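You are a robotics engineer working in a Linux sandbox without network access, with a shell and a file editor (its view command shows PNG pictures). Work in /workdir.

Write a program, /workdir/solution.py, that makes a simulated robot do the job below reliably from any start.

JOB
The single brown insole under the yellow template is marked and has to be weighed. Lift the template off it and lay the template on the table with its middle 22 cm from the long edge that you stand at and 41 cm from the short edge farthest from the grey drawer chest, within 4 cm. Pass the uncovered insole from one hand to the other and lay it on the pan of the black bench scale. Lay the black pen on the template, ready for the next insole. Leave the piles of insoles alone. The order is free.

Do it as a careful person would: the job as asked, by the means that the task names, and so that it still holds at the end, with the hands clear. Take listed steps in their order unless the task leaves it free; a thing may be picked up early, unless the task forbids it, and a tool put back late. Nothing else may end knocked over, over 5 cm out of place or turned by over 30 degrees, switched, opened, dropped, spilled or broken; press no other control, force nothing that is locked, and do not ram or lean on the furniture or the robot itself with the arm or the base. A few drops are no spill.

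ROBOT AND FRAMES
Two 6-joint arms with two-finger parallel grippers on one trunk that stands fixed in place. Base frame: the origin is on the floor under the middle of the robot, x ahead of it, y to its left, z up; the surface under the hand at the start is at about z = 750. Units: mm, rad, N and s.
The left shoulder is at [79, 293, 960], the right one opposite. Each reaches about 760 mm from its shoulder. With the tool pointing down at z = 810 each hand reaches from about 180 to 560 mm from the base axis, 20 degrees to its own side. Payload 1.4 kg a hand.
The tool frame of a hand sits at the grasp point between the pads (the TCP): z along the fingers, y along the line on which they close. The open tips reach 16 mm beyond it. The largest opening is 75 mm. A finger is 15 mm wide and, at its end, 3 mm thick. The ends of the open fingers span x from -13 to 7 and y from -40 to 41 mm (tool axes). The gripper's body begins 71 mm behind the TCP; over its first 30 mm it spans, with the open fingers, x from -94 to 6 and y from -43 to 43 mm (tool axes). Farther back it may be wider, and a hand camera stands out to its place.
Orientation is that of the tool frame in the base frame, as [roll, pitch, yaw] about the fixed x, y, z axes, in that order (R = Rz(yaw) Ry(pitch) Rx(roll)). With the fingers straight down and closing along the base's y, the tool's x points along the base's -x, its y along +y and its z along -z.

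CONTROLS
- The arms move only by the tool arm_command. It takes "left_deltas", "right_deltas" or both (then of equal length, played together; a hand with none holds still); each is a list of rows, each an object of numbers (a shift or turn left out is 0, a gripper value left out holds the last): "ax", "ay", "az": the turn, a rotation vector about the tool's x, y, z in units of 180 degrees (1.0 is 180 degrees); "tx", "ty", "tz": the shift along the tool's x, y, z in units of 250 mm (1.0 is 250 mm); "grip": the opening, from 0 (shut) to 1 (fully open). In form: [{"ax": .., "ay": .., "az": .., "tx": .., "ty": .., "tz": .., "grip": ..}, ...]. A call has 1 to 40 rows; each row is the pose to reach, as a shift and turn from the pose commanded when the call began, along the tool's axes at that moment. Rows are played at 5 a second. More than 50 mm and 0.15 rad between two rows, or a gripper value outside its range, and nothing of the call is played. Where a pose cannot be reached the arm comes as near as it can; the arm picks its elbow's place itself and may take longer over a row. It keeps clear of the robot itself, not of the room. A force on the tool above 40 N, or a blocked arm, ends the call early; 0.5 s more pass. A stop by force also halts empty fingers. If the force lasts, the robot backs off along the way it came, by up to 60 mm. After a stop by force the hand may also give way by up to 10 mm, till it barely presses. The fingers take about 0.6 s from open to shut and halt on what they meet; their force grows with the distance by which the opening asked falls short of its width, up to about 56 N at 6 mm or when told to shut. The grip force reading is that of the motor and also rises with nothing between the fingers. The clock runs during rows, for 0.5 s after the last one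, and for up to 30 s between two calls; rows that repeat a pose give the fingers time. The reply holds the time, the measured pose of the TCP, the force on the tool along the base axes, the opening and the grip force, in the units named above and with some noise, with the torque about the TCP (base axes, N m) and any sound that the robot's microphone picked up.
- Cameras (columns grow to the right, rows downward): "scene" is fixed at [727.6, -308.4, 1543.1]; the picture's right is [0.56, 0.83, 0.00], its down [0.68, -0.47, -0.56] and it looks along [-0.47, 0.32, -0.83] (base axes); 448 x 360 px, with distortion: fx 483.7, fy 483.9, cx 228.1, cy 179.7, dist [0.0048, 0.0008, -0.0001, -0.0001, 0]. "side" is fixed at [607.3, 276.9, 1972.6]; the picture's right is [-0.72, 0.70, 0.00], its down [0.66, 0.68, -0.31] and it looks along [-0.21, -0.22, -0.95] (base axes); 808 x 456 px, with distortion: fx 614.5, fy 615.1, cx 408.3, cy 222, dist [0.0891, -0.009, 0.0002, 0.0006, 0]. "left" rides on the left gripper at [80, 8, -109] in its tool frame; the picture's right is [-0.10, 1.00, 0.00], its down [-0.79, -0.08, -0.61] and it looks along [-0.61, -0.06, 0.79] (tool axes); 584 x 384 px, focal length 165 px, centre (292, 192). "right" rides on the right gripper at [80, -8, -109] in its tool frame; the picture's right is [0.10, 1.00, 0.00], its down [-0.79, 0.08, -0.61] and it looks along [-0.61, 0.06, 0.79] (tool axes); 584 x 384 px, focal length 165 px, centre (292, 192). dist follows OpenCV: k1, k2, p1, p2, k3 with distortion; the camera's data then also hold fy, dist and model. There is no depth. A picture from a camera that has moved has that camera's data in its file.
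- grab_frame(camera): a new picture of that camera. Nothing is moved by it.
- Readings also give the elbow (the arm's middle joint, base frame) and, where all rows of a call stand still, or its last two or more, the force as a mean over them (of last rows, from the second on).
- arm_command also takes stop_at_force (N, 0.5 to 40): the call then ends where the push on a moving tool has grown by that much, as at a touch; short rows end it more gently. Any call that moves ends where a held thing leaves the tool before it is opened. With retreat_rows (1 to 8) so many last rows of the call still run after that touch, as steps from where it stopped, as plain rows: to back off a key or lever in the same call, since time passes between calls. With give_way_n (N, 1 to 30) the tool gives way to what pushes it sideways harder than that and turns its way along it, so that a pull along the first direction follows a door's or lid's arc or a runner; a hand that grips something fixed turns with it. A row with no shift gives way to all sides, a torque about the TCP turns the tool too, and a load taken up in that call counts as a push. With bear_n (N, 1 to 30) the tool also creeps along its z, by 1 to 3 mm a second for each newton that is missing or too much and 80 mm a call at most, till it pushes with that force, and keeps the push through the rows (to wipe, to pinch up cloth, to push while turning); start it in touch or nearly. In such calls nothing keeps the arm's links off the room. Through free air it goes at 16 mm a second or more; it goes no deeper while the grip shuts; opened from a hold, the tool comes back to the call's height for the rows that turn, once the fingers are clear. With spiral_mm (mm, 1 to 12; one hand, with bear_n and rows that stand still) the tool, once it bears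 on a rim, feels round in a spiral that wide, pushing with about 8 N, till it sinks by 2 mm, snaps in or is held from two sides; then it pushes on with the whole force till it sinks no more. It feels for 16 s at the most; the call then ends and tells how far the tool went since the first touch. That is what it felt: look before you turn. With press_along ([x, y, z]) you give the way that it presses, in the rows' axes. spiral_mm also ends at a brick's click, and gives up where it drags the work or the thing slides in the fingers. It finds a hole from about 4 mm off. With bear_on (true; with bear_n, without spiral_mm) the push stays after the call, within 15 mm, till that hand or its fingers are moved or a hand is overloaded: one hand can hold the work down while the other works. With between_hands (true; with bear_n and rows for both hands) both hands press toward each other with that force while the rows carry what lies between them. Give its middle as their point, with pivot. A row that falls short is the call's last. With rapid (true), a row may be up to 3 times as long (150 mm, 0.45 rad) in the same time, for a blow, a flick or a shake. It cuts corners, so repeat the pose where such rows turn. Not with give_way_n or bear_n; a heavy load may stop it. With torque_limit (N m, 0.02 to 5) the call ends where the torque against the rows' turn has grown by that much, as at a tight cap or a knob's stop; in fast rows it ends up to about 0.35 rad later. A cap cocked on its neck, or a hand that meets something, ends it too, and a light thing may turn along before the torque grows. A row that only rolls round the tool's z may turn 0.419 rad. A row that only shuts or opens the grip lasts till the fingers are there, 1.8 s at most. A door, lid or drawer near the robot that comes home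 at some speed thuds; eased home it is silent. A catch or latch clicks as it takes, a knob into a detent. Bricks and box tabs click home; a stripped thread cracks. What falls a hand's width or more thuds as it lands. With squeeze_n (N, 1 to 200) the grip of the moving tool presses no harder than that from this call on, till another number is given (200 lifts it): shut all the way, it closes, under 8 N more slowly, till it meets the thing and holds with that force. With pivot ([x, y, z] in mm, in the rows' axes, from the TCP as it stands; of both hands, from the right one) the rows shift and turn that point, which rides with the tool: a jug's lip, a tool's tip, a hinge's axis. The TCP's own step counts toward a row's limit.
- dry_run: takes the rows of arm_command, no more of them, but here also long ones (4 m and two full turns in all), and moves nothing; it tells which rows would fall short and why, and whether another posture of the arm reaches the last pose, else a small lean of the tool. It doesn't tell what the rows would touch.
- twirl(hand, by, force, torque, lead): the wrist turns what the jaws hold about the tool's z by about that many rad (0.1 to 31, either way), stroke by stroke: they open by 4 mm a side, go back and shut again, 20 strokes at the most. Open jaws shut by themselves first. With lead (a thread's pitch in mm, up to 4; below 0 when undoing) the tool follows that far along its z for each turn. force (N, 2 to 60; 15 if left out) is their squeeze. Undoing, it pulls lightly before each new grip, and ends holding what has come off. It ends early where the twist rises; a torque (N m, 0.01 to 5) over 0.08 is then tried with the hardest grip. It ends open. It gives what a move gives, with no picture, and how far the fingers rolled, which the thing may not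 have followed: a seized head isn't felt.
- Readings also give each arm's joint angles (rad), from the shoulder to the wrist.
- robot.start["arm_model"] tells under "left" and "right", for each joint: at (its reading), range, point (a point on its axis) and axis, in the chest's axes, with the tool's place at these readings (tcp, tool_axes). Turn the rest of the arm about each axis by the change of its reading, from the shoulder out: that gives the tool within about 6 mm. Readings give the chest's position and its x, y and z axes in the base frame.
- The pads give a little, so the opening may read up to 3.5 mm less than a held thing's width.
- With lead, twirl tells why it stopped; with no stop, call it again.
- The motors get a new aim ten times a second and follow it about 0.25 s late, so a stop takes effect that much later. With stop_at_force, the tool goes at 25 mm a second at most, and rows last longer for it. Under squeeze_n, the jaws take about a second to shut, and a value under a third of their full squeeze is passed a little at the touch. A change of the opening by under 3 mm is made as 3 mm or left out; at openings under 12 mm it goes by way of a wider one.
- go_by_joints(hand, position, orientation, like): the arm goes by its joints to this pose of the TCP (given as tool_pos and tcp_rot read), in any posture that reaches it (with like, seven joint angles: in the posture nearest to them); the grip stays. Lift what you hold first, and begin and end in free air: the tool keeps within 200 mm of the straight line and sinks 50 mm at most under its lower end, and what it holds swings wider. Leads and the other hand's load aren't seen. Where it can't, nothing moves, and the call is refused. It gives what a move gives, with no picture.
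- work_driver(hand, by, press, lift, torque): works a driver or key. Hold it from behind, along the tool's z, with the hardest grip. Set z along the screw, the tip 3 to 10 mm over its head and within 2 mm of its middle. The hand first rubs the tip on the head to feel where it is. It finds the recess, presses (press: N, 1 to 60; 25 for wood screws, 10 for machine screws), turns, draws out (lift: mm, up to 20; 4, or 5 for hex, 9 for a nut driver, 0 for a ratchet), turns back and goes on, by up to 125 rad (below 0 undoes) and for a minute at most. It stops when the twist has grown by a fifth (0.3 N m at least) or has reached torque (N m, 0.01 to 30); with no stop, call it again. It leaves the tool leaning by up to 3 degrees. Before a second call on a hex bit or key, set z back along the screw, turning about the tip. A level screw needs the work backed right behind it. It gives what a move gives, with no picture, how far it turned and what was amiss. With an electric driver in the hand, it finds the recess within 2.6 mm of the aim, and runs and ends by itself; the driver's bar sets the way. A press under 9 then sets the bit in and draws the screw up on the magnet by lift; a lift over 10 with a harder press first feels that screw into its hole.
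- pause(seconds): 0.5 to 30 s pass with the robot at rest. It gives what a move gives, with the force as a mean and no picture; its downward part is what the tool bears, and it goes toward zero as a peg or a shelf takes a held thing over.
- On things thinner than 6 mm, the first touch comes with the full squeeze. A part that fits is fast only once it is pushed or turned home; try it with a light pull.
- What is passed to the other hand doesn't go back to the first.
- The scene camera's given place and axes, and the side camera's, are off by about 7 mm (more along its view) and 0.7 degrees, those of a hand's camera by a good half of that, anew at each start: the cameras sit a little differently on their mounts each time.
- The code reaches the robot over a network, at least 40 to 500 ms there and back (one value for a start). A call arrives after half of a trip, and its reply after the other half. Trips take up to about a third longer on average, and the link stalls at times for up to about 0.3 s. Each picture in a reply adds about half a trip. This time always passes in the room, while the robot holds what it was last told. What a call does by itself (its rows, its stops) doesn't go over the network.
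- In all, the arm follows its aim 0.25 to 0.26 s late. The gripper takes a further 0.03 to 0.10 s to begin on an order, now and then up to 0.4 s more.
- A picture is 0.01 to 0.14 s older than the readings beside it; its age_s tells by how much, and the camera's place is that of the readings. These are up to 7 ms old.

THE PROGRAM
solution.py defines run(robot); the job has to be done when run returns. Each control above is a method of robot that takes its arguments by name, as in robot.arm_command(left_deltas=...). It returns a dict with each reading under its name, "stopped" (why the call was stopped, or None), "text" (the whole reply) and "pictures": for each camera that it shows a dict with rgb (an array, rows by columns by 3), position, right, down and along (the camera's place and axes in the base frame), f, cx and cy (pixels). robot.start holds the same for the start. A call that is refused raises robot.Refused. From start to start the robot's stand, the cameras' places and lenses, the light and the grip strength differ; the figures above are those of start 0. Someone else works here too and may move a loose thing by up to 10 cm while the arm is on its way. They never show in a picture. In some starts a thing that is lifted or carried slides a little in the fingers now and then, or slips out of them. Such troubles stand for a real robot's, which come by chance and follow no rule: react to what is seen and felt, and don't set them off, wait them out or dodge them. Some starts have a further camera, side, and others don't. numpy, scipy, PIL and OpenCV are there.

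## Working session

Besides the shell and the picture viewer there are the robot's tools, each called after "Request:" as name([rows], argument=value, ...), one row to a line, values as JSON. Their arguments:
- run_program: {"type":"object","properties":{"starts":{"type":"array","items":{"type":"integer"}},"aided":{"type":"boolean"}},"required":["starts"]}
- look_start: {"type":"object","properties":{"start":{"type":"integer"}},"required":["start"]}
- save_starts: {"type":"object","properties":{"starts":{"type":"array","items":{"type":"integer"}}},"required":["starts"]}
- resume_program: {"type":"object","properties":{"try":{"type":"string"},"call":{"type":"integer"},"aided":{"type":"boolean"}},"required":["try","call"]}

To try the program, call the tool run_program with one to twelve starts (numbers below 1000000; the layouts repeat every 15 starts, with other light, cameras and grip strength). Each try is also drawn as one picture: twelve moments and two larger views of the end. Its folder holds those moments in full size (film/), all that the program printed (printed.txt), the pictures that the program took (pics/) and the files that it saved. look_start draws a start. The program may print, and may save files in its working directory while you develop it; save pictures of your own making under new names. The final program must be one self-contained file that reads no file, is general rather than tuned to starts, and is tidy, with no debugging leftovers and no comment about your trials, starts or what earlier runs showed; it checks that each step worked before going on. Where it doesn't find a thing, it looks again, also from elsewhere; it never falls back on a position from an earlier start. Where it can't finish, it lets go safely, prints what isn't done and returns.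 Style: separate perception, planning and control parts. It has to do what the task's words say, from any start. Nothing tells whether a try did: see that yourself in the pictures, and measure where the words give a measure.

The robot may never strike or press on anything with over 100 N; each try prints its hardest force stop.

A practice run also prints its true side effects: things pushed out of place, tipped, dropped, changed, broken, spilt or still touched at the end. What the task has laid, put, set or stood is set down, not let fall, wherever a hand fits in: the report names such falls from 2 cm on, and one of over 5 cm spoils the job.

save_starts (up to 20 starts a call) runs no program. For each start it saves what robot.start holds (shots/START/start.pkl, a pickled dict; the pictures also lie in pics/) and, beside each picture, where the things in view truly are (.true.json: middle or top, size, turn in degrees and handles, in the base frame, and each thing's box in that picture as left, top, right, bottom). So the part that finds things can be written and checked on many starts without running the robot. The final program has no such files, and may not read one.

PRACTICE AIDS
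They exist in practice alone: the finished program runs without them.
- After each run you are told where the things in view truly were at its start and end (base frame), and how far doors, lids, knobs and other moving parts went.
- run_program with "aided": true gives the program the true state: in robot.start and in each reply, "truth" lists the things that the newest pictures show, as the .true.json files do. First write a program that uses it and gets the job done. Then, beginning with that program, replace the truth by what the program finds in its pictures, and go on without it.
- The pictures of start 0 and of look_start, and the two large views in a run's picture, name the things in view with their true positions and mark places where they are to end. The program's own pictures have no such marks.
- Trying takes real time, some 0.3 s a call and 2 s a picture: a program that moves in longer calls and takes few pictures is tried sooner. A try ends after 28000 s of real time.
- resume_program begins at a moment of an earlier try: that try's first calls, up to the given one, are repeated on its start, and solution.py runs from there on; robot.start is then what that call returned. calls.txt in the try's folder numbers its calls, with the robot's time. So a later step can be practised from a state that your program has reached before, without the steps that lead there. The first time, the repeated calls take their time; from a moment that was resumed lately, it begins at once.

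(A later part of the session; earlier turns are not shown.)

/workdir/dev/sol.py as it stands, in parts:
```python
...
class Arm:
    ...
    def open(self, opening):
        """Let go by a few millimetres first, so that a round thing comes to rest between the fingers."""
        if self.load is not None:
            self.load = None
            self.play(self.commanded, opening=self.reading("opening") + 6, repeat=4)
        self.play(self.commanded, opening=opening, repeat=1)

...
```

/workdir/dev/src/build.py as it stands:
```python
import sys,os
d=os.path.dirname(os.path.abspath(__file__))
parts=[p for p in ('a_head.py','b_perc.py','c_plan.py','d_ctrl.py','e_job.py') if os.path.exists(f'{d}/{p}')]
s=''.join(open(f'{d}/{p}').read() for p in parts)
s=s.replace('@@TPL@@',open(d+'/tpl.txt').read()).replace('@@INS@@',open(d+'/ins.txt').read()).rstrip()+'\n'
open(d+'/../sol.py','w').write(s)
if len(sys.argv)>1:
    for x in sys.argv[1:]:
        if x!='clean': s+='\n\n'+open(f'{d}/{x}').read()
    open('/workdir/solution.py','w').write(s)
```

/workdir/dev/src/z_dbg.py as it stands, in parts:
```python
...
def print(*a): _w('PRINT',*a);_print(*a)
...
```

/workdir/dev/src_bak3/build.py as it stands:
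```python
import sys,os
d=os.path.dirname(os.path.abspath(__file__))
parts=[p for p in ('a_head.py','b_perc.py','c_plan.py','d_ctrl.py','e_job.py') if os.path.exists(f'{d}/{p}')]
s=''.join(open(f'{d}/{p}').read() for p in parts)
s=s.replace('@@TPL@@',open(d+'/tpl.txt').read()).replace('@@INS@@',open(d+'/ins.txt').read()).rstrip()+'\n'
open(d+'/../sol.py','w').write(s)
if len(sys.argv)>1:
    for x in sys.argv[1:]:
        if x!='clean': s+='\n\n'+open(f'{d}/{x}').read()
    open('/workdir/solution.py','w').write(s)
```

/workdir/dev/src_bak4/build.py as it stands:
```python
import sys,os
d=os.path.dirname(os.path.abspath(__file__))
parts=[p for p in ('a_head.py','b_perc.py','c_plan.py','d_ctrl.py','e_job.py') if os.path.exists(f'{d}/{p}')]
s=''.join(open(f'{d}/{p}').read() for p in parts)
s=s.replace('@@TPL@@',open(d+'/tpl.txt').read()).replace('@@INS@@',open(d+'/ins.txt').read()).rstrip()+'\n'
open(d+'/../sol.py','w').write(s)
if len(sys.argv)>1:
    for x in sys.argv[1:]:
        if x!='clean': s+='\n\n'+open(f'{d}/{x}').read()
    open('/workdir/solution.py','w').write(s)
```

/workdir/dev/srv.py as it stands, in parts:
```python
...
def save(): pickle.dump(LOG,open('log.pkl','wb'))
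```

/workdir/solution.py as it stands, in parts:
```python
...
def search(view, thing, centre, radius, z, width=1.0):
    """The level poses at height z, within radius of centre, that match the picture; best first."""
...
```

Request:
run_program(starts=[40517,73102,118863,250944,333710,409281,512375,640026,707459,821638,905273,987611])

```text
start 40517: the program ran to its end; ended at 251 s after 235 calls; force stops 0; side effects: none; picture: runs/045_start40517/film.png
truly, at the start (base frame, mm): left marking template middle [608.0, 63.0, 759.0], turned -45.0 degrees; table marking spot top [587.0, -120.0, 750.0], turned -135.0 degrees; right insole middle [616.0, 64.0, 756.0], turned -45.0 degrees; bench scale pan top [486.0, -260.0, 768.0], turned -135.0 degrees; pen middle [412.0, -47.0, 755.0], turned -108.0 degrees; bench scale tare button middle [374.0, -226.0, 769.0], slid to -0.0 (shut 0.0, open 2.0); bench scale middle [474.0, -247.0, 759.0], turned -135.0 degrees; marked left insole middle [379.0, -514.0, 805.0], turned 136.0 degrees; marked left insole middle [379.0, -524.0, 818.0], turned 132.0 degrees; marked left insole middle [381.0, -531.0, 824.0], turned 131.0 degrees; marked left insole middle [385.0, -528.0, 812.0], turned 132.0 degrees; marked left insole middle [389.0, -517.0, 793.0], turned 136.0 degrees; marked left insole middle [391.0, -522.0, 799.0], turned 135.0 degrees; marked left insole middle [394.0, -502.0, 768.0], turned 137.0 degrees; marked left insole middle [398.0, -521.0, 787.0], turned 138.0 degrees; marked left insole middle [400.0, -517.0, 775.0], turned 136.0 degrees
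truly, at the end (base frame, mm): left marking template middle [581.0, -91.0, 755.0], turned -46.0 degrees; table marking spot top [587.0, -120.0, 750.0], turned -135.0 degrees; right insole middle [472.0, -254.0, 773.0], turned -136.0 degrees; bench scale pan top [486.0, -260.0, 768.0], turned -135.0 degrees; pen middle [599.0, -113.0, 764.0], turned -46.0 degrees; marked left insole middle [381.0, -531.0, 824.0], turned 131.0 degrees; marked left insole middle [379.0, -524.0, 818.0], turned 132.0 degrees; marked left insole middle [379.0, -514.0, 805.0], turned 136.0 degrees; marked left insole middle [385.0, -528.0, 812.0], turned 132.0 degrees; marked left insole middle [391.0, -522.0, 799.0], turned 135.0 degrees; marked left insole middle [389.0, -517.0, 793.0], turned 136.0 degrees; marked left insole middle [398.0, -521.0, 787.0], turned 138.0 degrees; marked left insole middle [394.0, -502.0, 768.0], turned 137.0 degrees; marked left insole middle [406.0, -520.0, 781.0], turned 138.0 degrees; marked left insole middle [400.0, -517.0, 775.0], turned 136.0 degrees; marked left insole middle [406.0, -512.0, 761.0], turned 142.0 degrees
truly, parts that move: bench scale tare button slides from 0 (shut) to 2 (open) mm: -0 at the start, -0 to -0 on the way, -0 at the end
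Done: laying the template at its place on the table
Done: passing the insole from hand to hand onto the scale
Done: laying the pen on the template

start 73102: the program ran to its end; ended at 263 s after 255 calls; force stops 0; side effects: none; picture: runs/045_start73102/film.png
truly, at the start (base frame, mm): left marking template middle [607.0, 205.0, 759.0], turned -45.0 degrees; table marking spot top [587.0, 21.0, 750.0], turned -135.0 degrees; right insole middle [616.0, 206.0, 756.0], turned -45.0 degrees; bench scale pan top [487.0, -119.0, 768.0], turned -135.0 degrees; pen middle [412.0, 95.0, 755.0], turned -108.0 degrees; bench scale tare button middle [374.0, -84.0, 769.0], slid to -0.0 (shut 0.0, open 2.0); bench scale middle [474.0, -106.0, 759.0], turned -135.0 degrees; marked left insole middle [379.0, -373.0, 805.0], turned 136.0 degrees; marked left insole middle [379.0, -383.0, 818.0], turned 132.0 degrees; marked left insole middle [395.0, -361.0, 768.0], turned 137.0 degrees; marked left insole middle [381.0, -389.0, 824.0], turned 131.0 degrees; marked left insole middle [389.0, -376.0, 793.0], turned 136.0 degrees; marked left insole middle [385.0, -386.0, 812.0], turned 132.0 degrees; marked left insole middle [391.0, -381.0, 799.0], turned 135.0 degrees; marked left insole middle [398.0, -380.0, 787.0], turned 138.0 degrees; marked left insole middle [400.0, -376.0, 775.0], turned 136.0 degrees
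truly, at the end (base frame, mm): left marking template middle [578.0, 47.0, 755.0], turned -47.0 degrees; table marking spot top [587.0, 21.0, 750.0], turned -135.0 degrees; right insole middle [495.0, -123.0, 773.0], turned -136.0 degrees; bench scale pan top [487.0, -119.0, 768.0], turned -135.0 degrees; pen middle [592.0, 33.0, 764.0], turned -46.0 degrees; marked left insole middle [381.0, -389.0, 824.0], turned 131.0 degrees; marked left insole middle [379.0, -383.0, 818.0], turned 132.0 degrees; marked left insole middle [385.0, -386.0, 812.0], turned 132.0 degrees; marked left insole middle [379.0, -373.0, 805.0], turned 136.0 degrees; marked left insole middle [391.0, -381.0, 799.0], turned 135.0 degrees; marked left insole middle [389.0, -376.0, 793.0], turned 136.0 degrees; marked left insole middle [398.0, -380.0, 787.0], turned 138.0 degrees; marked left insole middle [406.0, -379.0, 781.0], turned 138.0 degrees; marked left insole middle [400.0, -376.0, 775.0], turned 136.0 degrees; marked left insole middle [395.0, -361.0, 768.0], turned 137.0 degrees; marked left insole middle [406.0, -370.0, 761.0], turned 142.0 degrees
truly, parts that move: bench scale tare button slides from 0 (shut) to 2 (open) mm: -0 at the start, -0 to -0 on the way, -0 at the end
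Done: laying the template at its place on the table
Done: passing the insole from hand to hand onto the scale
Done: laying the pen on the template

start 118863: the program ran to its end; ended at 284 s after 271 calls; force stops 0; side effects: none; picture: runs/045_start118863/film.png
truly, at the start (base frame, mm): left marking template middle [537.0, 134.0, 759.0], turned -45.0 degrees; table marking spot top [516.0, -49.0, 750.0], turned -135.0 degrees; right insole middle [545.0, 135.0, 756.0], turned -45.0 degrees; bench scale pan top [416.0, -189.0, 768.0], turned -135.0 degrees; pen middle [341.0, 24.0, 755.0], turned -108.0 degrees; bench scale tare button middle [303.0, -155.0, 769.0], slid to -0.0 (shut 0.0, open 2.0); bench scale middle [403.0, -177.0, 759.0], turned -135.0 degrees; marked left insole middle [308.0, -443.0, 805.0], turned 136.0 degrees; marked left insole middle [309.0, -454.0, 818.0], turned 132.0 degrees; marked left insole middle [311.0, -460.0, 824.0], turned 131.0 degrees; marked left insole middle [314.0, -457.0, 812.0], turned 132.0 degrees; marked left insole middle [319.0, -447.0, 793.0], turned 136.0 degrees; marked left insole middle [324.0, -432.0, 768.0], turned 137.0 degrees; marked left insole middle [321.0, -452.0, 799.0], turned 135.0 degrees; paper slip middle [576.0, -237.0, 751.0], its own corners [[568.0, -193.0, 750.0], [533.0, -228.0, 750.0], [585.0, -281.0, 750.0], [620.0, -245.0, 750.0]], 100% lying open; marked left insole middle [327.0, -450.0, 787.0], turned 138.0 degrees
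truly, at the end (base frame, mm): left marking template middle [497.0, -16.0, 755.0], turned -45.0 degrees; table marking spot top [516.0, -49.0, 750.0], turned -135.0 degrees; right insole middle [412.0, -192.0, 773.0], turned -135.0 degrees; bench scale pan top [416.0, -189.0, 768.0], turned -135.0 degrees; pen middle [515.0, -31.0, 764.0], turned -45.0 degrees; marked left insole middle [311.0, -460.0, 824.0], turned 131.0 degrees; marked left insole middle [309.0, -454.0, 818.0], turned 132.0 degrees; marked left insole middle [314.0, -457.0, 812.0], turned 132.0 degrees; marked left insole middle [308.0, -443.0, 805.0], turned 136.0 degrees; marked left insole middle [321.0, -452.0, 799.0], turned 135.0 degrees; marked left insole middle [319.0, -447.0, 793.0], turned 136.0 degrees; marked left insole middle [327.0, -450.0, 787.0], turned 138.0 degrees; marked left insole middle [335.0, -449.0, 781.0], turned 138.0 degrees; marked left insole middle [330.0, -446.0, 775.0], turned 136.0 degrees; marked left insole middle [324.0, -432.0, 768.0], turned 137.0 degrees; marked left insole middle [336.0, -441.0, 761.0], turned 142.0 degrees
truly, parts that move: bench scale tare button slides from 0 (shut) to 2 (open) mm: -0 at the start, -0 to -0 on the way, -0 at the end
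Setback in passing the insole from hand to hand onto the scale: the insole has moved.
Done: laying the template at its place on the table
Done: passing the insole from hand to hand onto the scale
Done: laying the pen on the template

start 250944: the program ran to its end; ended at 320 s after 265 calls; force stops 0; side effects: none; picture: runs/045_start250944/film.png
truly, at the start (base frame, mm): left marking template middle [537.0, 134.0, 759.0], turned -45.0 degrees; table marking spot top [516.0, -49.0, 750.0], turned -135.0 degrees; right insole middle [545.0, 135.0, 756.0], turned -45.0 degrees; bench scale pan top [416.0, -190.0, 768.0], turned -135.0 degrees; pen middle [341.0, 24.0, 755.0], turned -108.0 degrees; bench scale tare button middle [303.0, -155.0, 769.0], slid to -0.0 (shut 0.0, open 2.0); bench scale middle [403.0, -177.0, 759.0], turned -135.0 degrees; paper slip middle [576.0, -237.0, 751.0], its own corners [[568.0, -193.0, 750.0], [532.0, -228.0, 750.0], [585.0, -281.0, 750.0], [620.0, -245.0, 750.0]], 100% lying open; marked left insole middle [308.0, -444.0, 805.0], turned 136.0 degrees; marked left insole middle [308.0, -454.0, 818.0], turned 132.0 degrees; marked left insole middle [311.0, -460.0, 824.0], turned 131.0 degrees; marked left insole middle [314.0, -457.0, 812.0], turned 132.0 degrees; marked left insole middle [318.0, -447.0, 793.0], turned 136.0 degrees; marked left insole middle [324.0, -432.0, 768.0], turned 137.0 degrees; marked left insole middle [321.0, -452.0, 799.0], turned 135.0 degrees; marked left insole middle [327.0, -450.0, 787.0], turned 138.0 degrees
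truly, at the end (base frame, mm): left marking template middle [502.0, -23.0, 755.0], turned -46.0 degrees; table marking spot top [516.0, -49.0, 750.0], turned -135.0 degrees; right insole middle [408.0, -196.0, 773.0], turned -138.0 degrees; bench scale pan top [416.0, -190.0, 768.0], turned -135.0 degrees; pen middle [523.0, -36.0, 764.0], turned -46.0 degrees; marked left insole middle [311.0, -460.0, 824.0], turned 131.0 degrees; marked left insole middle [308.0, -454.0, 818.0], turned 132.0 degrees; marked left insole middle [314.0, -457.0, 812.0], turned 132.0 degrees; marked left insole middle [308.0, -444.0, 805.0], turned 136.0 degrees; marked left insole middle [321.0, -452.0, 799.0], turned 135.0 degrees; marked left insole middle [318.0, -447.0, 793.0], turned 136.0 degrees; marked left insole middle [327.0, -450.0, 787.0], turned 138.0 degrees; marked left insole middle [335.0, -449.0, 781.0], turned 138.0 degrees; marked left insole middle [330.0, -446.0, 775.0], turned 136.0 degrees; marked left insole middle [324.0, -432.0, 768.0], turned 137.0 degrees; marked left insole middle [335.0, -441.0, 761.0], turned 142.0 degrees
truly, parts that move: bench scale tare button slides from 0 (shut) to 2 (open) mm: -0 at the start, -0 to -0 on the way, -0 at the end
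Setback in laying the template at its place on the table: the template slipped out of the left hand.
Done: laying the template at its place on the table
Done: passing the insole from hand to hand onto the scale
Done: laying the pen on the template

start 333710: the program ran to its end; ended at 454 s after 324 calls; force stops 0; side effects: none; picture: runs/045_start333710/film.png
truly, at the start (base frame, mm): left marking template middle [572.0, 169.0, 759.0], turned -45.0 degrees; table marking spot top [552.0, -14.0, 750.0], turned -135.0 degrees; right insole middle [580.0, 170.0, 756.0], turned -45.0 degrees; bench scale pan top [451.0, -154.0, 768.0], turned -135.0 degrees; pen middle [376.0, 59.0, 755.0], turned -108.0 degrees; bench scale tare button middle [339.0, -120.0, 769.0], slid to -0.0 (shut 0.0, open 2.0); bench scale middle [438.0, -141.0, 759.0], turned -135.0 degrees; marked left insole middle [344.0, -408.0, 805.0], turned 136.0 degrees; paper slip middle [612.0, -202.0, 751.0], its own corners [[603.0, -158.0, 750.0], [568.0, -193.0, 750.0], [620.0, -245.0, 750.0], [655.0, -210.0, 750.0]], 100% lying open; marked left insole middle [344.0, -418.0, 818.0], turned 132.0 degrees; marked left insole middle [359.0, -396.0, 768.0], turned 137.0 degrees; marked left insole middle [354.0, -411.0, 793.0], turned 136.0 degrees; marked left insole middle [346.0, -425.0, 824.0], turned 131.0 degrees; marked left insole middle [349.0, -422.0, 812.0], turned 132.0 degrees; marked left insole middle [356.0, -416.0, 799.0], turned 135.0 degrees; marked left insole middle [362.0, -415.0, 787.0], turned 138.0 degrees
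truly, at the end (base frame, mm): left marking template middle [536.0, 18.0, 755.0], turned -46.0 degrees; table marking spot top [552.0, -14.0, 750.0], turned -135.0 degrees; right insole middle [455.0, -162.0, 773.0], turned -135.0 degrees; bench scale pan top [451.0, -154.0, 768.0], turned -135.0 degrees; pen middle [555.0, 6.0, 764.0], turned -46.0 degrees; marked left insole middle [346.0, -425.0, 824.0], turned 131.0 degrees; marked left insole middle [344.0, -418.0, 818.0], turned 132.0 degrees; marked left insole middle [349.0, -422.0, 812.0], turned 132.0 degrees; marked left insole middle [344.0, -408.0, 805.0], turned 136.0 degrees; marked left insole middle [356.0, -416.0, 799.0], turned 135.0 degrees; marked left insole middle [354.0, -411.0, 793.0], turned 136.0 degrees; marked left insole middle [362.0, -415.0, 787.0], turned 138.0 degrees; marked left insole middle [370.0, -414.0, 781.0], turned 138.0 degrees; marked left insole middle [365.0, -411.0, 775.0], turned 136.0 degrees; marked left insole middle [359.0, -396.0, 768.0], turned 137.0 degrees; marked left insole middle [371.0, -406.0, 761.0], turned 142.0 degrees
truly, parts that move: bench scale tare button slides from 0 (shut) to 2 (open) mm: -0 at the start, -0 to -0 on the way, -0 at the end
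Setback in passing the insole from hand to hand onto the scale: the insole has moved.
Setback in passing the insole from hand to hand onto the scale: the insole has moved.
Done: laying the template at its place on the table
Done: passing the insole from hand to hand onto the scale
Done: laying the pen on the template

start 409281: the program ran to its end; ended at 242 s after 221 calls; force stops 0; side effects: none; picture: runs/045_start409281/film.png
truly, at the start (base frame, mm): left marking template middle [501.0, 98.0, 759.0], turned -45.0 degrees; table marking spot top [481.0, -85.0, 750.0], turned -135.0 degrees; right insole middle [510.0, 99.0, 756.0], turned -45.0 degrees; bench scale pan top [380.0, -225.0, 768.0], turned -135.0 degrees; pen middle [305.0, -11.0, 755.0], turned -108.0 degrees; bench scale middle [368.0, -212.0, 759.0], turned -135.0 degrees; bench scale tare button middle [268.0, -190.0, 769.0], slid to -0.0 (shut 0.0, open 2.0); paper slip middle [541.0, -272.0, 751.0], its own corners [[532.0, -228.0, 750.0], [497.0, -264.0, 750.0], [549.0, -316.0, 750.0], [585.0, -281.0, 750.0]], 100% lying open; marked left insole middle [273.0, -479.0, 805.0], turned 136.0 degrees; marked left insole middle [273.0, -489.0, 818.0], turned 132.0 degrees; wedge insole middle [645.0, -217.0, 842.0], turned -148.0 degrees; wedge insole middle [643.0, -206.0, 835.0], turned -148.0 degrees; marked left insole middle [275.0, -495.0, 824.0], turned 131.0 degrees; wedge insole middle [642.0, -209.0, 828.0], turned -145.0 degrees; marked left insole middle [279.0, -492.0, 812.0], turned 132.0 degrees; wedge insole middle [636.0, -194.0, 812.0], turned -147.0 degrees
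truly, at the end (base frame, mm): left marking template middle [470.0, -50.0, 755.0], turned -45.0 degrees; table marking spot top [481.0, -85.0, 750.0], turned -135.0 degrees; right insole middle [373.0, -231.0, 773.0], turned -138.0 degrees; bench scale pan top [380.0, -225.0, 768.0], turned -135.0 degrees; pen middle [488.0, -65.0, 764.0], turned -45.0 degrees; marked left insole middle [275.0, -495.0, 824.0], turned 131.0 degrees; marked left insole middle [273.0, -489.0, 818.0], turned 132.0 degrees; marked left insole middle [279.0, -492.0, 812.0], turned 132.0 degrees; marked left insole middle [273.0, -479.0, 805.0], turned 136.0 degrees; marked left insole middle [285.0, -487.0, 799.0], turned 135.0 degrees; marked left insole middle [283.0, -482.0, 793.0], turned 136.0 degrees; marked left insole middle [292.0, -486.0, 787.0], turned 138.0 degrees; marked left insole middle [300.0, -485.0, 781.0], turned 138.0 degrees; marked left insole middle [294.0, -482.0, 775.0], turned 136.0 degrees; marked left insole middle [288.0, -467.0, 768.0], turned 137.0 degrees; marked left insole middle [300.0, -476.0, 761.0], turned 142.0 degrees
truly, parts that move: bench scale tare button slides from 0 (shut) to 2 (open) mm: -0 at the start, -0 to -0 on the way, -0 at the end
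Done: laying the template at its place on the table
Done: passing the insole from hand to hand onto the scale
Done: laying the pen on the template

start 512375: the program ran to its end; ended at 273 s after 241 calls; force stops 0; side effects: none; picture: runs/045_start512375/film.png
truly, at the start (base frame, mm): left marking template middle [572.0, 169.0, 759.0], turned -45.0 degrees; table marking spot top [552.0, -14.0, 750.0], turned -135.0 degrees; right insole middle [580.0, 170.0, 756.0], turned -45.0 degrees; bench scale pan top [451.0, -154.0, 768.0], turned -135.0 degrees; pen middle [376.0, 59.0, 755.0], turned -108.0 degrees; bench scale tare button middle [339.0, -119.0, 769.0], slid to -0.0 (shut 0.0, open 2.0); bench scale middle [438.0, -141.0, 759.0], turned -135.0 degrees; marked left insole middle [344.0, -408.0, 805.0], turned 136.0 degrees; marked left insole middle [344.0, -418.0, 818.0], turned 132.0 degrees; left insole middle [681.0, 267.0, 791.0], turned -45.0 degrees; left insole middle [679.0, 273.0, 785.0], turned -45.0 degrees; marked left insole middle [346.0, -425.0, 824.0], turned 131.0 degrees; marked left insole middle [349.0, -422.0, 812.0], turned 132.0 degrees; marked left insole middle [354.0, -411.0, 793.0], turned 136.0 degrees; marked left insole middle [356.0, -416.0, 799.0], turned 135.0 degrees; marked left insole middle [359.0, -396.0, 768.0], turned 137.0 degrees
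truly, at the end (base frame, mm): left marking template middle [541.0, 15.0, 755.0], turned -46.0 degrees; table marking spot top [552.0, -14.0, 750.0], turned -135.0 degrees; right insole middle [447.0, -152.0, 773.0], turned -138.0 degrees; bench scale pan top [451.0, -154.0, 768.0], turned -135.0 degrees; pen middle [558.0, 3.0, 764.0], turned -46.0 degrees; marked left insole middle [346.0, -425.0, 824.0], turned 131.0 degrees; marked left insole middle [344.0, -418.0, 818.0], turned 132.0 degrees; marked left insole middle [349.0, -422.0, 812.0], turned 132.0 degrees; marked left insole middle [344.0, -408.0, 805.0], turned 136.0 degrees; marked left insole middle [356.0, -416.0, 799.0], turned 135.0 degrees; marked left insole middle [354.0, -411.0, 793.0], turned 136.0 degrees; marked left insole middle [363.0, -415.0, 787.0], turned 138.0 degrees; marked left insole middle [371.0, -414.0, 781.0], turned 138.0 degrees; marked left insole middle [365.0, -411.0, 775.0], turned 136.0 degrees; marked left insole middle [359.0, -396.0, 768.0], turned 137.0 degrees; marked left insole middle [371.0, -405.0, 761.0], turned 142.0 degrees
truly, parts that move: bench scale tare button slides from 0 (shut) to 2 (open) mm: -0 at the start, -0 to -0 on the way, -0 at the end
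Done: laying the template at its place on the table
Done: passing the insole from hand to hand onto the scale
Done: laying the pen on the template

start 640026: the program ran to its end; ended at 229 s after 226 calls; force stops 0; side effects: none; picture: runs/045_start640026/film.png
truly, at the start (base frame, mm): left marking template middle [501.0, 98.0, 759.0], turned -45.0 degrees; table marking spot top [481.0, -85.0, 750.0], turned -135.0 degrees; right insole middle [510.0, 99.0, 756.0], turned -45.0 degrees; bench scale pan top [380.0, -225.0, 768.0], turned -135.0 degrees; pen middle [305.0, -11.0, 755.0], turned -108.0 degrees; bench scale tare button middle [268.0, -190.0, 769.0], slid to -0.0 (shut 0.0, open 2.0); bench scale middle [368.0, -212.0, 759.0], turned -135.0 degrees; paper slip middle [541.0, -272.0, 751.0], its own corners [[532.0, -228.0, 750.0], [497.0, -264.0, 750.0], [549.0, -316.0, 750.0], [585.0, -281.0, 750.0]], 100% lying open; marked left insole middle [273.0, -479.0, 805.0], turned 136.0 degrees; marked left insole middle [273.0, -489.0, 818.0], turned 132.0 degrees; marked left insole middle [275.0, -495.0, 824.0], turned 131.0 degrees; marked left insole middle [279.0, -492.0, 812.0], turned 132.0 degrees; marked left insole middle [283.0, -482.0, 793.0], turned 136.0 degrees; marked left insole middle [285.0, -487.0, 799.0], turned 135.0 degrees; marked left insole middle [288.0, -467.0, 768.0], turned 137.0 degrees; marked left insole middle [292.0, -486.0, 787.0], turned 138.0 degrees
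truly, at the end (base frame, mm): left marking template middle [470.0, -45.0, 755.0], turned -45.0 degrees; table marking spot top [481.0, -85.0, 750.0], turned -135.0 degrees; right insole middle [368.0, -231.0, 773.0], turned -135.0 degrees; bench scale pan top [380.0, -225.0, 768.0], turned -135.0 degrees; pen middle [489.0, -60.0, 764.0], turned -45.0 degrees; marked left insole middle [275.0, -495.0, 824.0], turned 131.0 degrees; marked left insole middle [273.0, -489.0, 818.0], turned 132.0 degrees; marked left insole middle [279.0, -492.0, 812.0], turned 132.0 degrees; marked left insole middle [273.0, -479.0, 805.0], turned 136.0 degrees; marked left insole middle [285.0, -487.0, 799.0], turned 135.0 degrees; marked left insole middle [283.0, -482.0, 793.0], turned 136.0 degrees; marked left insole middle [292.0, -486.0, 787.0], turned 138.0 degrees; marked left insole middle [300.0, -485.0, 781.0], turned 138.0 degrees; marked left insole middle [294.0, -482.0, 775.0], turned 136.0 degrees; marked left insole middle [288.0, -467.0, 768.0], turned 137.0 degrees; marked left insole middle [300.0, -476.0, 761.0], turned 142.0 degrees
truly, parts that move: bench scale tare button slides from 0 (shut) to 2 (open) mm: -0 at the start, -0 to -0 on the way, -0 at the end
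Done: laying the template at its place on the table
Done: passing the insole from hand to hand onto the scale
Done: laying the pen on the template

start 707459: the program ran to its end; ended at 311 s after 242 calls; force stops 0; side effects: none; picture: runs/045_start707459/film.png
truly, at the start (base frame, mm): left marking template middle [572.0, 169.0, 759.0], turned -45.0 degrees; table marking spot top [552.0, -14.0, 750.0], turned -135.0 degrees; right insole middle [580.0, 170.0, 756.0], turned -45.0 degrees; bench scale pan top [451.0, -154.0, 768.0], turned -135.0 degrees; pen middle [376.0, 59.0, 755.0], turned -108.0 degrees; bench scale tare button middle [339.0, -120.0, 769.0], slid to -0.0 (shut 0.0, open 2.0); bench scale middle [438.0, -141.0, 759.0], turned -135.0 degrees; marked left insole middle [344.0, -408.0, 805.0], turned 136.0 degrees; paper slip middle [612.0, -202.0, 751.0], its own corners [[603.0, -158.0, 750.0], [568.0, -193.0, 750.0], [620.0, -245.0, 750.0], [655.0, -210.0, 750.0]], 100% lying open; marked left insole middle [344.0, -418.0, 818.0], turned 132.0 degrees; marked left insole middle [359.0, -396.0, 768.0], turned 137.0 degrees; marked left insole middle [346.0, -425.0, 824.0], turned 131.0 degrees; marked left insole middle [354.0, -411.0, 793.0], turned 136.0 degrees; marked left insole middle [349.0, -422.0, 812.0], turned 132.0 degrees; marked left insole middle [356.0, -416.0, 799.0], turned 135.0 degrees; marked left insole middle [362.0, -415.0, 787.0], turned 138.0 degrees
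truly, at the end (base frame, mm): left marking template middle [547.0, 20.0, 755.0], turned -46.0 degrees; table marking spot top [552.0, -14.0, 750.0], turned -135.0 degrees; right insole middle [456.0, -152.0, 773.0], turned -135.0 degrees; bench scale pan top [451.0, -154.0, 768.0], turned -135.0 degrees; pen middle [566.0, 5.0, 764.0], turned -45.0 degrees; marked left insole middle [346.0, -425.0, 824.0], turned 131.0 degrees; marked left insole middle [344.0, -418.0, 818.0], turned 132.0 degrees; marked left insole middle [349.0, -422.0, 812.0], turned 132.0 degrees; marked left insole middle [344.0, -408.0, 805.0], turned 136.0 degrees; marked left insole middle [356.0, -416.0, 799.0], turned 135.0 degrees; marked left insole middle [354.0, -411.0, 793.0], turned 136.0 degrees; marked left insole middle [362.0, -415.0, 787.0], turned 138.0 degrees; marked left insole middle [370.0, -414.0, 781.0], turned 138.0 degrees; marked left insole middle [365.0, -411.0, 775.0], turned 136.0 degrees; marked left insole middle [359.0, -396.0, 768.0], turned 137.0 degrees; marked left insole middle [371.0, -406.0, 761.0], turned 142.0 degrees
truly, parts that move: bench scale tare button slides from 0 (shut) to 2 (open) mm: -0 at the start, -0 to -0 on the way, -0 at the end
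Done: laying the template at its place on the table
Done: passing the insole from hand to hand onto the scale
Done: laying the pen on the template

start 821638: the program ran to its end; ended at 288 s after 243 calls; force stops 0; side effects: none; picture: runs/045_start821638/film.png
truly, at the start (base frame, mm): left marking template middle [572.0, 169.0, 759.0], turned -45.0 degrees; table marking spot top [552.0, -14.0, 750.0], turned -135.0 degrees; right insole middle [580.0, 170.0, 756.0], turned -45.0 degrees; bench scale pan top [451.0, -154.0, 768.0], turned -135.0 degrees; pen middle [376.0, 59.0, 755.0], turned -108.0 degrees; bench scale tare button middle [339.0, -119.0, 769.0], slid to -0.0 (shut 0.0, open 2.0); bench scale middle [438.0, -141.0, 759.0], turned -135.0 degrees; marked left insole middle [344.0, -408.0, 805.0], turned 136.0 degrees; marked left insole middle [344.0, -418.0, 818.0], turned 132.0 degrees; marked left insole middle [346.0, -425.0, 824.0], turned 131.0 degrees; marked left insole middle [359.0, -396.0, 768.0], turned 137.0 degrees; marked left insole middle [354.0, -411.0, 793.0], turned 136.0 degrees; marked left insole middle [349.0, -422.0, 812.0], turned 132.0 degrees; marked left insole middle [356.0, -416.0, 799.0], turned 135.0 degrees; paper slip middle [612.0, -201.0, 751.0], its own corners [[603.0, -158.0, 750.0], [568.0, -193.0, 750.0], [620.0, -245.0, 750.0], [656.0, -210.0, 750.0]], 100% lying open; marked left insole middle [363.0, -415.0, 787.0], turned 138.0 degrees
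truly, at the end (base frame, mm): left marking template middle [550.0, 6.0, 755.0], turned -46.0 degrees; table marking spot top [552.0, -14.0, 750.0], turned -135.0 degrees; right insole middle [457.0, -152.0, 773.0], turned -135.0 degrees; bench scale pan top [451.0, -154.0, 768.0], turned -135.0 degrees; pen middle [561.0, -7.0, 764.0], turned -46.0 degrees; marked left insole middle [346.0, -425.0, 824.0], turned 131.0 degrees; marked left insole middle [344.0, -418.0, 818.0], turned 132.0 degrees; marked left insole middle [349.0, -422.0, 812.0], turned 132.0 degrees; marked left insole middle [344.0, -408.0, 805.0], turned 136.0 degrees; marked left insole middle [356.0, -416.0, 799.0], turned 135.0 degrees; marked left insole middle [354.0, -411.0, 793.0], turned 136.0 degrees; marked left insole middle [363.0, -415.0, 787.0], turned 138.0 degrees; marked left insole middle [371.0, -414.0, 781.0], turned 138.0 degrees; marked left insole middle [365.0, -411.0, 775.0], turned 136.0 degrees; marked left insole middle [359.0, -396.0, 768.0], turned 137.0 degrees; marked left insole middle [371.0, -405.0, 761.0], turned 142.0 degrees
truly, parts that move: bench scale tare button slides from 0 (shut) to 2 (open) mm: -0 at the start, -0 to -0 on the way, -0 at the end
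Done: laying the template at its place on the table
Done: passing the insole from hand to hand onto the scale
Done: laying the pen on the template

start 905273: the program ran to its end; ended at 388 s after 285 calls; force stops 0; side effects: none; picture: runs/045_start905273/film.png
truly, at the start (base frame, mm): left marking template middle [608.0, 63.0, 759.0], turned -45.0 degrees; table marking spot top [587.0, -120.0, 750.0], turned -135.0 degrees; right insole middle [616.0, 64.0, 756.0], turned -45.0 degrees; bench scale pan top [486.0, -260.0, 768.0], turned -135.0 degrees; pen middle [412.0, -47.0, 755.0], turned -108.0 degrees; bench scale tare button middle [374.0, -226.0, 769.0], slid to -0.0 (shut 0.0, open 2.0); bench scale middle [474.0, -247.0, 759.0], turned -135.0 degrees; marked left insole middle [379.0, -514.0, 805.0], turned 136.0 degrees; marked left insole middle [379.0, -524.0, 818.0], turned 132.0 degrees; marked left insole middle [381.0, -531.0, 824.0], turned 131.0 degrees; marked left insole middle [394.0, -502.0, 768.0], turned 137.0 degrees; marked left insole middle [389.0, -517.0, 793.0], turned 136.0 degrees; marked left insole middle [385.0, -528.0, 812.0], turned 132.0 degrees; marked left insole middle [391.0, -522.0, 799.0], turned 135.0 degrees; marked left insole middle [398.0, -521.0, 787.0], turned 138.0 degrees; marked left insole middle [400.0, -517.0, 775.0], turned 136.0 degrees
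truly, at the end (base frame, mm): left marking template middle [571.0, -91.0, 755.0], turned -45.0 degrees; table marking spot top [587.0, -120.0, 750.0], turned -135.0 degrees; right insole middle [495.0, -268.0, 773.0], turned -134.0 degrees; bench scale pan top [487.0, -260.0, 768.0], turned -135.0 degrees; pen middle [594.0, -115.0, 764.0], turned -44.0 degrees; marked left insole middle [381.0, -531.0, 824.0], turned 131.0 degrees; marked left insole middle [379.0, -524.0, 818.0], turned 132.0 degrees; marked left insole middle [379.0, -514.0, 805.0], turned 136.0 degrees; marked left insole middle [385.0, -528.0, 812.0], turned 132.0 degrees; marked left insole middle [391.0, -522.0, 799.0], turned 135.0 degrees; marked left insole middle [389.0, -517.0, 793.0], turned 136.0 degrees; marked left insole middle [398.0, -521.0, 787.0], turned 138.0 degrees; marked left insole middle [394.0, -502.0, 768.0], turned 137.0 degrees; marked left insole middle [406.0, -520.0, 781.0], turned 138.0 degrees; marked left insole middle [400.0, -517.0, 775.0], turned 136.0 degrees; bench scale tare button middle [374.0, -226.0, 769.0], slid to -0.0 (shut 0.0, open 2.0)
truly, parts that move: bench scale tare button slides from 0 (shut) to 2 (open) mm: -0 at the start, -0 to -0 on the way, -0 at the end
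Setback in passing the insole from hand to hand onto the scale: the insole has moved.
Done: laying the template at its place on the table
Done: passing the insole from hand to hand onto the scale
Done: laying the pen on the template

start 987611: the program ran to its end; ended at 296 s after 220 calls; force stops 0; side effects: none; picture: runs/045_start987611/film.png
truly, at the start (base frame, mm): left marking template middle [572.0, 169.0, 759.0], turned -45.0 degrees; table marking spot top [552.0, -14.0, 750.0], turned -135.0 degrees; right insole middle [580.0, 170.0, 756.0], turned -45.0 degrees; bench scale pan top [451.0, -154.0, 768.0], turned -135.0 degrees; pen middle [376.0, 59.0, 755.0], turned -108.0 degrees; bench scale tare button middle [339.0, -119.0, 769.0], slid to -0.0 (shut 0.0, open 2.0); bench scale middle [438.0, -141.0, 759.0], turned -135.0 degrees; marked left insole middle [344.0, -408.0, 805.0], turned 136.0 degrees; marked left insole middle [344.0, -418.0, 818.0], turned 132.0 degrees; marked left insole middle [359.0, -396.0, 768.0], turned 137.0 degrees; marked left insole middle [346.0, -425.0, 824.0], turned 131.0 degrees; marked left insole middle [354.0, -411.0, 793.0], turned 136.0 degrees; marked left insole middle [349.0, -422.0, 812.0], turned 132.0 degrees; marked left insole middle [356.0, -416.0, 799.0], turned 135.0 degrees; marked left insole middle [363.0, -415.0, 787.0], turned 138.0 degrees; marked left insole middle [365.0, -411.0, 775.0], turned 136.0 degrees
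truly, at the end (base frame, mm): left marking template middle [539.0, 16.0, 755.0], turned -47.0 degrees; table marking spot top [552.0, -14.0, 750.0], turned -135.0 degrees; right insole middle [463.0, -161.0, 773.0], turned -135.0 degrees; bench scale pan top [451.0, -154.0, 768.0], turned -135.0 degrees; pen middle [550.0, 4.0, 764.0], turned -46.0 degrees; marked left insole middle [346.0, -425.0, 824.0], turned 131.0 degrees; marked left insole middle [344.0, -418.0, 818.0], turned 132.0 degrees; marked left insole middle [349.0, -422.0, 812.0], turned 132.0 degrees; marked left insole middle [344.0, -408.0, 805.0], turned 136.0 degrees; marked left insole middle [356.0, -416.0, 799.0], turned 135.0 degrees; marked left insole middle [354.0, -411.0, 793.0], turned 136.0 degrees; marked left insole middle [363.0, -415.0, 787.0], turned 138.0 degrees; marked left insole middle [371.0, -414.0, 781.0], turned 138.0 degrees; marked left insole middle [365.0, -411.0, 775.0], turned 136.0 degrees; marked left insole middle [359.0, -396.0, 768.0], turned 137.0 degrees; marked left insole middle [371.0, -405.0, 761.0], turned 142.0 degrees
truly, parts that move: bench scale tare button slides from 0 (shut) to 2 (open) mm: -0 at the start, -0 to -0 on the way, -0 at the end
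Done: laying the template at its place on the table
Done: passing the insole from hand to hand onto the scale
Done: laying the pen on the template
```

View /workdir/runs/045_start333710/film.png

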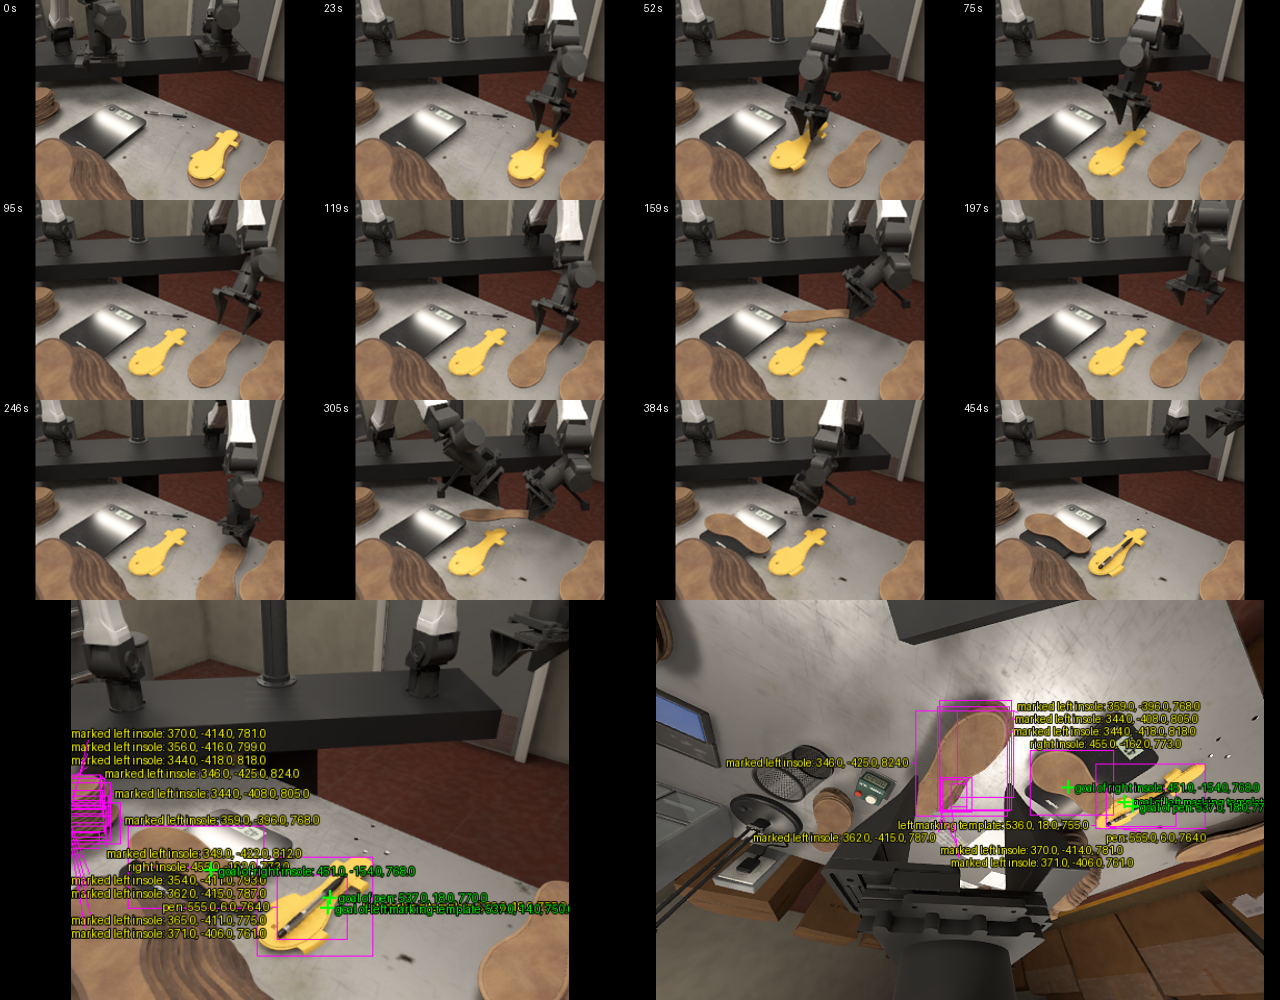

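```bash
cd /workdir && cmp solution.py runs/045_start333710/solution.py && echo same; ls runs/045_start333710/pics | grep png | tr '\n' ' '; echo; head -5 runs/045_start333710/calls.txt | cut -c1-160; grep -n "grab" runs/045_start333710/calls.txt | cut -c1-60 | tr '\n' ';' | cut -c1-2500; echo; grep -n -i "left the tool\|thud" runs/045_start250944/calls.txt | cut -c1-220; python3 - <<'EOF'
import numpy as np
S={40517:((608,63),(581,-91)),73102:((607,205),(578,47)),118863:((537,134),(497,-16)),250944:((537,134),(502,-23)),333710:((572,169),(536,18)),409281:((501,98),(470,-50)),512375:((572,169),(541,15)),640026:((501,98),(470,-45)),707459:((572,169),(547,20)),821638:((572,169),(550,6)),905273:((608,63),(571,-91)),987611:((572,169),(539,16))}
print({k:round(float(np.linalg.norm(np.subtract(b,a)-[-34,-155]))) for k,(a,b) in S.items()})
EOF
```

```text
same
000_left.png 000_right.png 000_scene.png 000_side.png 003_side.png 004_scene.png 006_left.png 009_left.png 011_left.png 014_left.png 016_left.png 020_left.png 023_left.png 027_left.png 036_left.png 042_left.png 045_left.png 071_left.png 074_side.png 075_scene.png 077_right.png 081_left.png 086_left.png 093_left.png 100_left.png 110_left.png 115_left.png 120_left.png 123_left.png 126_right.png 129_right.png 132_right.png 136_right.png 175_left.png 179_left.png 184_left.png 186_left.png 189_left.png 221_left.png 225_left.png 231_left.png 238_left.png 244_left.png 249_left.png 253_left.png 256_left.png 258_right.png 262_right.png 265_right.png 267_right.png 275_right.png 278_right.png 301_right.png 303_side.png 304_scene.png 307_left.png 310_left.png 312_left.png 314_left.png 326_left.png 330_left.png 333_left.png 357_left.png 359_left.png 362_right.png 366_left.png 
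1 2.0 s arm_command
2 4.5 s arm_command
3 5.0 s grab_frame
4 5.7 s grab_frame
5 9.9 s arm_command
3:3 5.0 s grab_frame;4:4 5.7 s grab_frame;6:6 10.3 s grab_frame;8:8 12.9 s grab_frame;10:10 15.4 s grab_frame;12:12 18.3 s grab_frame;14:14 21.0 s grab_frame;17:17 24.6 s grab_frame;20:20 27.9 s grab_frame;23:23 30.9 s grab_frame;31:31 39.7 s grab_frame;35:35 45.9 s grab_frame;38:38 50.1 s grab_frame;59:59 76.5 s grab_frame;61:61 80.8 s grab_frame;62:62 81.4 s grab_frame;64:64 86.0 s grab_frame;67:67 92.8 s grab_frame;71:71 97.7 s grab_frame;77:77 104.2 s grab_frame;83:83 110.7 s grab_frame;91:91 119.5 s grab_frame;95:95 127.7 s grab_frame;99:99 133.5 s grab_frame;102:102 136.8 s grab_frame;104:104 141.5 s grab_frame;107:107 145.1 s grab_frame;110:110 148.3 s grab_frame;113:113 151.2 s grab_frame;147:147 198.8 s grab_frame;151:151 203.7 s grab_frame;155:155 209.3 s grab_frame;157:157 211.6 s grab_frame;160:160 215.4 s grab_frame;189:189 257.1 s grab_frame;192:192 261.0 s grab_frame;198:198 267.6 s grab_frame;204:204 274.2 s grab_frame;210:210 280.7 s grab_frame;214:214 289.0 s grab_frame;218:218 295.2 s grab_frame;221:221 298.5 s grab_frame;223:223 303.3 s grab_frame;226:226 306.8 s grab_frame;229:229 310.0 s grab_frame;231:231 311.9 s grab_frame;238:238 327.8 s grab_frame;241:241 332.6 s grab_frame;262:262 359.4 s grab_frame;264:264 363.5 s grab_frame;265:265 364.2 s grab_frame;268:268 371.5 s grab_frame;271:271 375.1 s grab_frame;273:273 377.0 s grab_frame;275:275 378.9 s grab_frame;286:286 391.2 s grab_frame;290:290 398.3 s grab_frame;293:293 403.2 s grab_frame;315:315 433.1 s grab_frame;317:317 435.3 s grab_frame;320:320 442.5 s grab_frame;323:323 450.0 s grab_frame;

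{40517: 7, 73102: 6, 118863: 8, 250944: 2, 333710: 4, 409281: 8, 512375: 3, 640026: 12, 707459: 11, 821638: 14, 905273: 3, 987611: 2}
```

```bash
cd /workdir && python3 - <<'EOF'
from PIL import Image
d='runs/045_start333710/pics/'
n=['126_right','129_right','132_right','136_right','265_right','267_right']
W=Image.new('RGB',(3*450,2*380))
for i,x in enumerate(n):
    W.paste(Image.open(d+x+'.png').crop((142,20,442,273)).resize((450,380),Image.LANCZOS),((i%3)*450,(i//3)*380))
W.save('dev/out/t.png')
EOF
cd dev/src && python3 - <<'EOF'
print(open('/workdir/dev/t44.py').read()[:600])
EOF
```

```text
import sys,glob,re,pickle,numpy as np
for r in sys.argv[1:]:
  for d in sorted(glob.glob(f'/workdir/runs/{r}_start*')):
    L,P=pickle.load(open(d+'/log.pkl','rb'));T=open(d+'/trace.txt').read().split('\n')
    out=[];state=None;last=-1
    for l in T:
        if '== hand_over' in l: state='L';out.append('|')
        if '== seize' in l and state=='L': state='R';out.append('/')
        if '== set_down' in l or '== recover' in l: state=None
        m=re.search(r'fit (\d+) insole',l)
        if m and state:
            i=int(m.group(1))
            if P[i][0]=='right' and state=='L': continue
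   
```

View /workdir/dev/out/t.png

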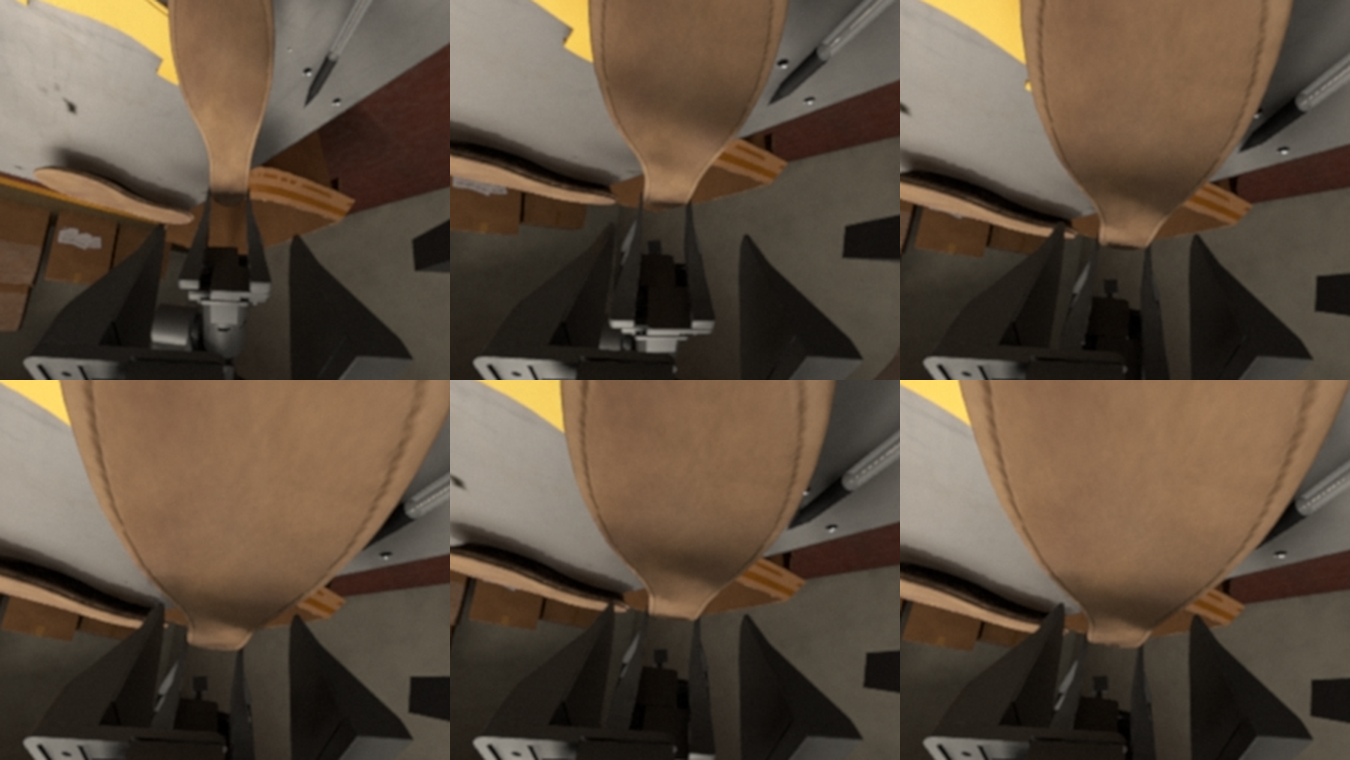

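```bash
cd /workdir && python3 - <<'EOF'
import glob,re
for r in ('034','042','043','038','041'):
  for d in sorted(glob.glob(f'runs/{r}_start*')):
    T=open(d+'/trace.txt').read().split('\n');on=False;out=[];q=[]
    for l in T:
        if '== hand_over' in l: on=True;out.append('|');q=[]
        if '== seize' in l or '== recover' in l: on=False
        if not on: continue
        m=re.search(r'fit (\d+) insole ([\d.]+)',l)
        if m: q.append((int(m[1]),float(m[2])))
        if ' follow ' in l: out.append('%.2f'%max(x for i,x in q if i==q[-1][0]))
    print(d[5:],' '.join(out),end='   ')
  print()
EOF
cd dev/src && python3 build.py z_dbg.py && cp /workdir/runs/045_start333710/solution.py /workdir/dev/final_044_045.py
```

```text
034_start123 | 0.77 0.83 0.83 0.84   034_start124 | 0.82 0.84 0.78   034_start125 | | 0.72 0.84 0.81   034_start126 | 0.79 0.79 0.80 0.80   034_start127 | 0.71 0.76 0.83 0.83   034_start128 | 0.86 0.87 0.91   034_start129 | 0.78 0.82 0.89 0.82 0.81   034_start130 | 0.84 0.84 0.83   034_start131 | 0.80 0.86 0.86 0.89   034_start132 | 0.77 0.81 0.81 0.79   034_start133 | 0.79 0.83 0.90   034_start134 | 0.80 0.79 0.78   
042_start0 | 0.76 0.75 0.88 0.83   042_start1003 | 0.74 0.73 0.79 0.78   042_start1006 | 0.66 0.71 0.71 0.74   042_start1007 | 0.66 0.77 0.87 0.90   042_start1088 | 0.84 0.80 0.85 0.87   042_start2013 | 0.71 0.70 0.77   
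043_start135 | 0.79 0.78 0.74 0.77   043_start136 | 0.69 0.70 0.78   043_start137 | 0.75 0.74 0.70 0.77 0.79   043_start138 | 0.76 0.78 0.78 0.88   043_start139 | 0.75 0.73 0.74   043_start140 | 0.65 0.61 0.60   043_start141 | 0.74 0.73 0.73 0.71   043_start142 | 0.60 0.67 0.62   043_start143 | 0.72 0.75 0.91 0.88   043_start144 | 0.72 0.72 0.71   043_start145 | 0.76 0.73 0.70   043_start146 | 0.68 0.72 0.82 0.79   
038_start1002 | 0.77 0.76 0.67   038_start1003 | 0.89 0.85 0.89   038_start1005 | 0.79 0.78 0.79   038_start1006 | 0.85 0.79 0.77   038_start1007 | 0.88 0.65 0.87 0.91 0.91   038_start1009 | 0.75 0.83 0.80   038_start1022 | 0.74 0.81 0.78   038_start1037 | 0.78 0.73 0.75 0.71   
041_start2011 | | 0.70 0.78 0.79 0.77 0.80   041_start2015 | 0.75 0.77 0.74   041_start2016 | 0.84 0.86 0.90 0.83   041_start2017 | | 0.76 0.77 0.78   
```

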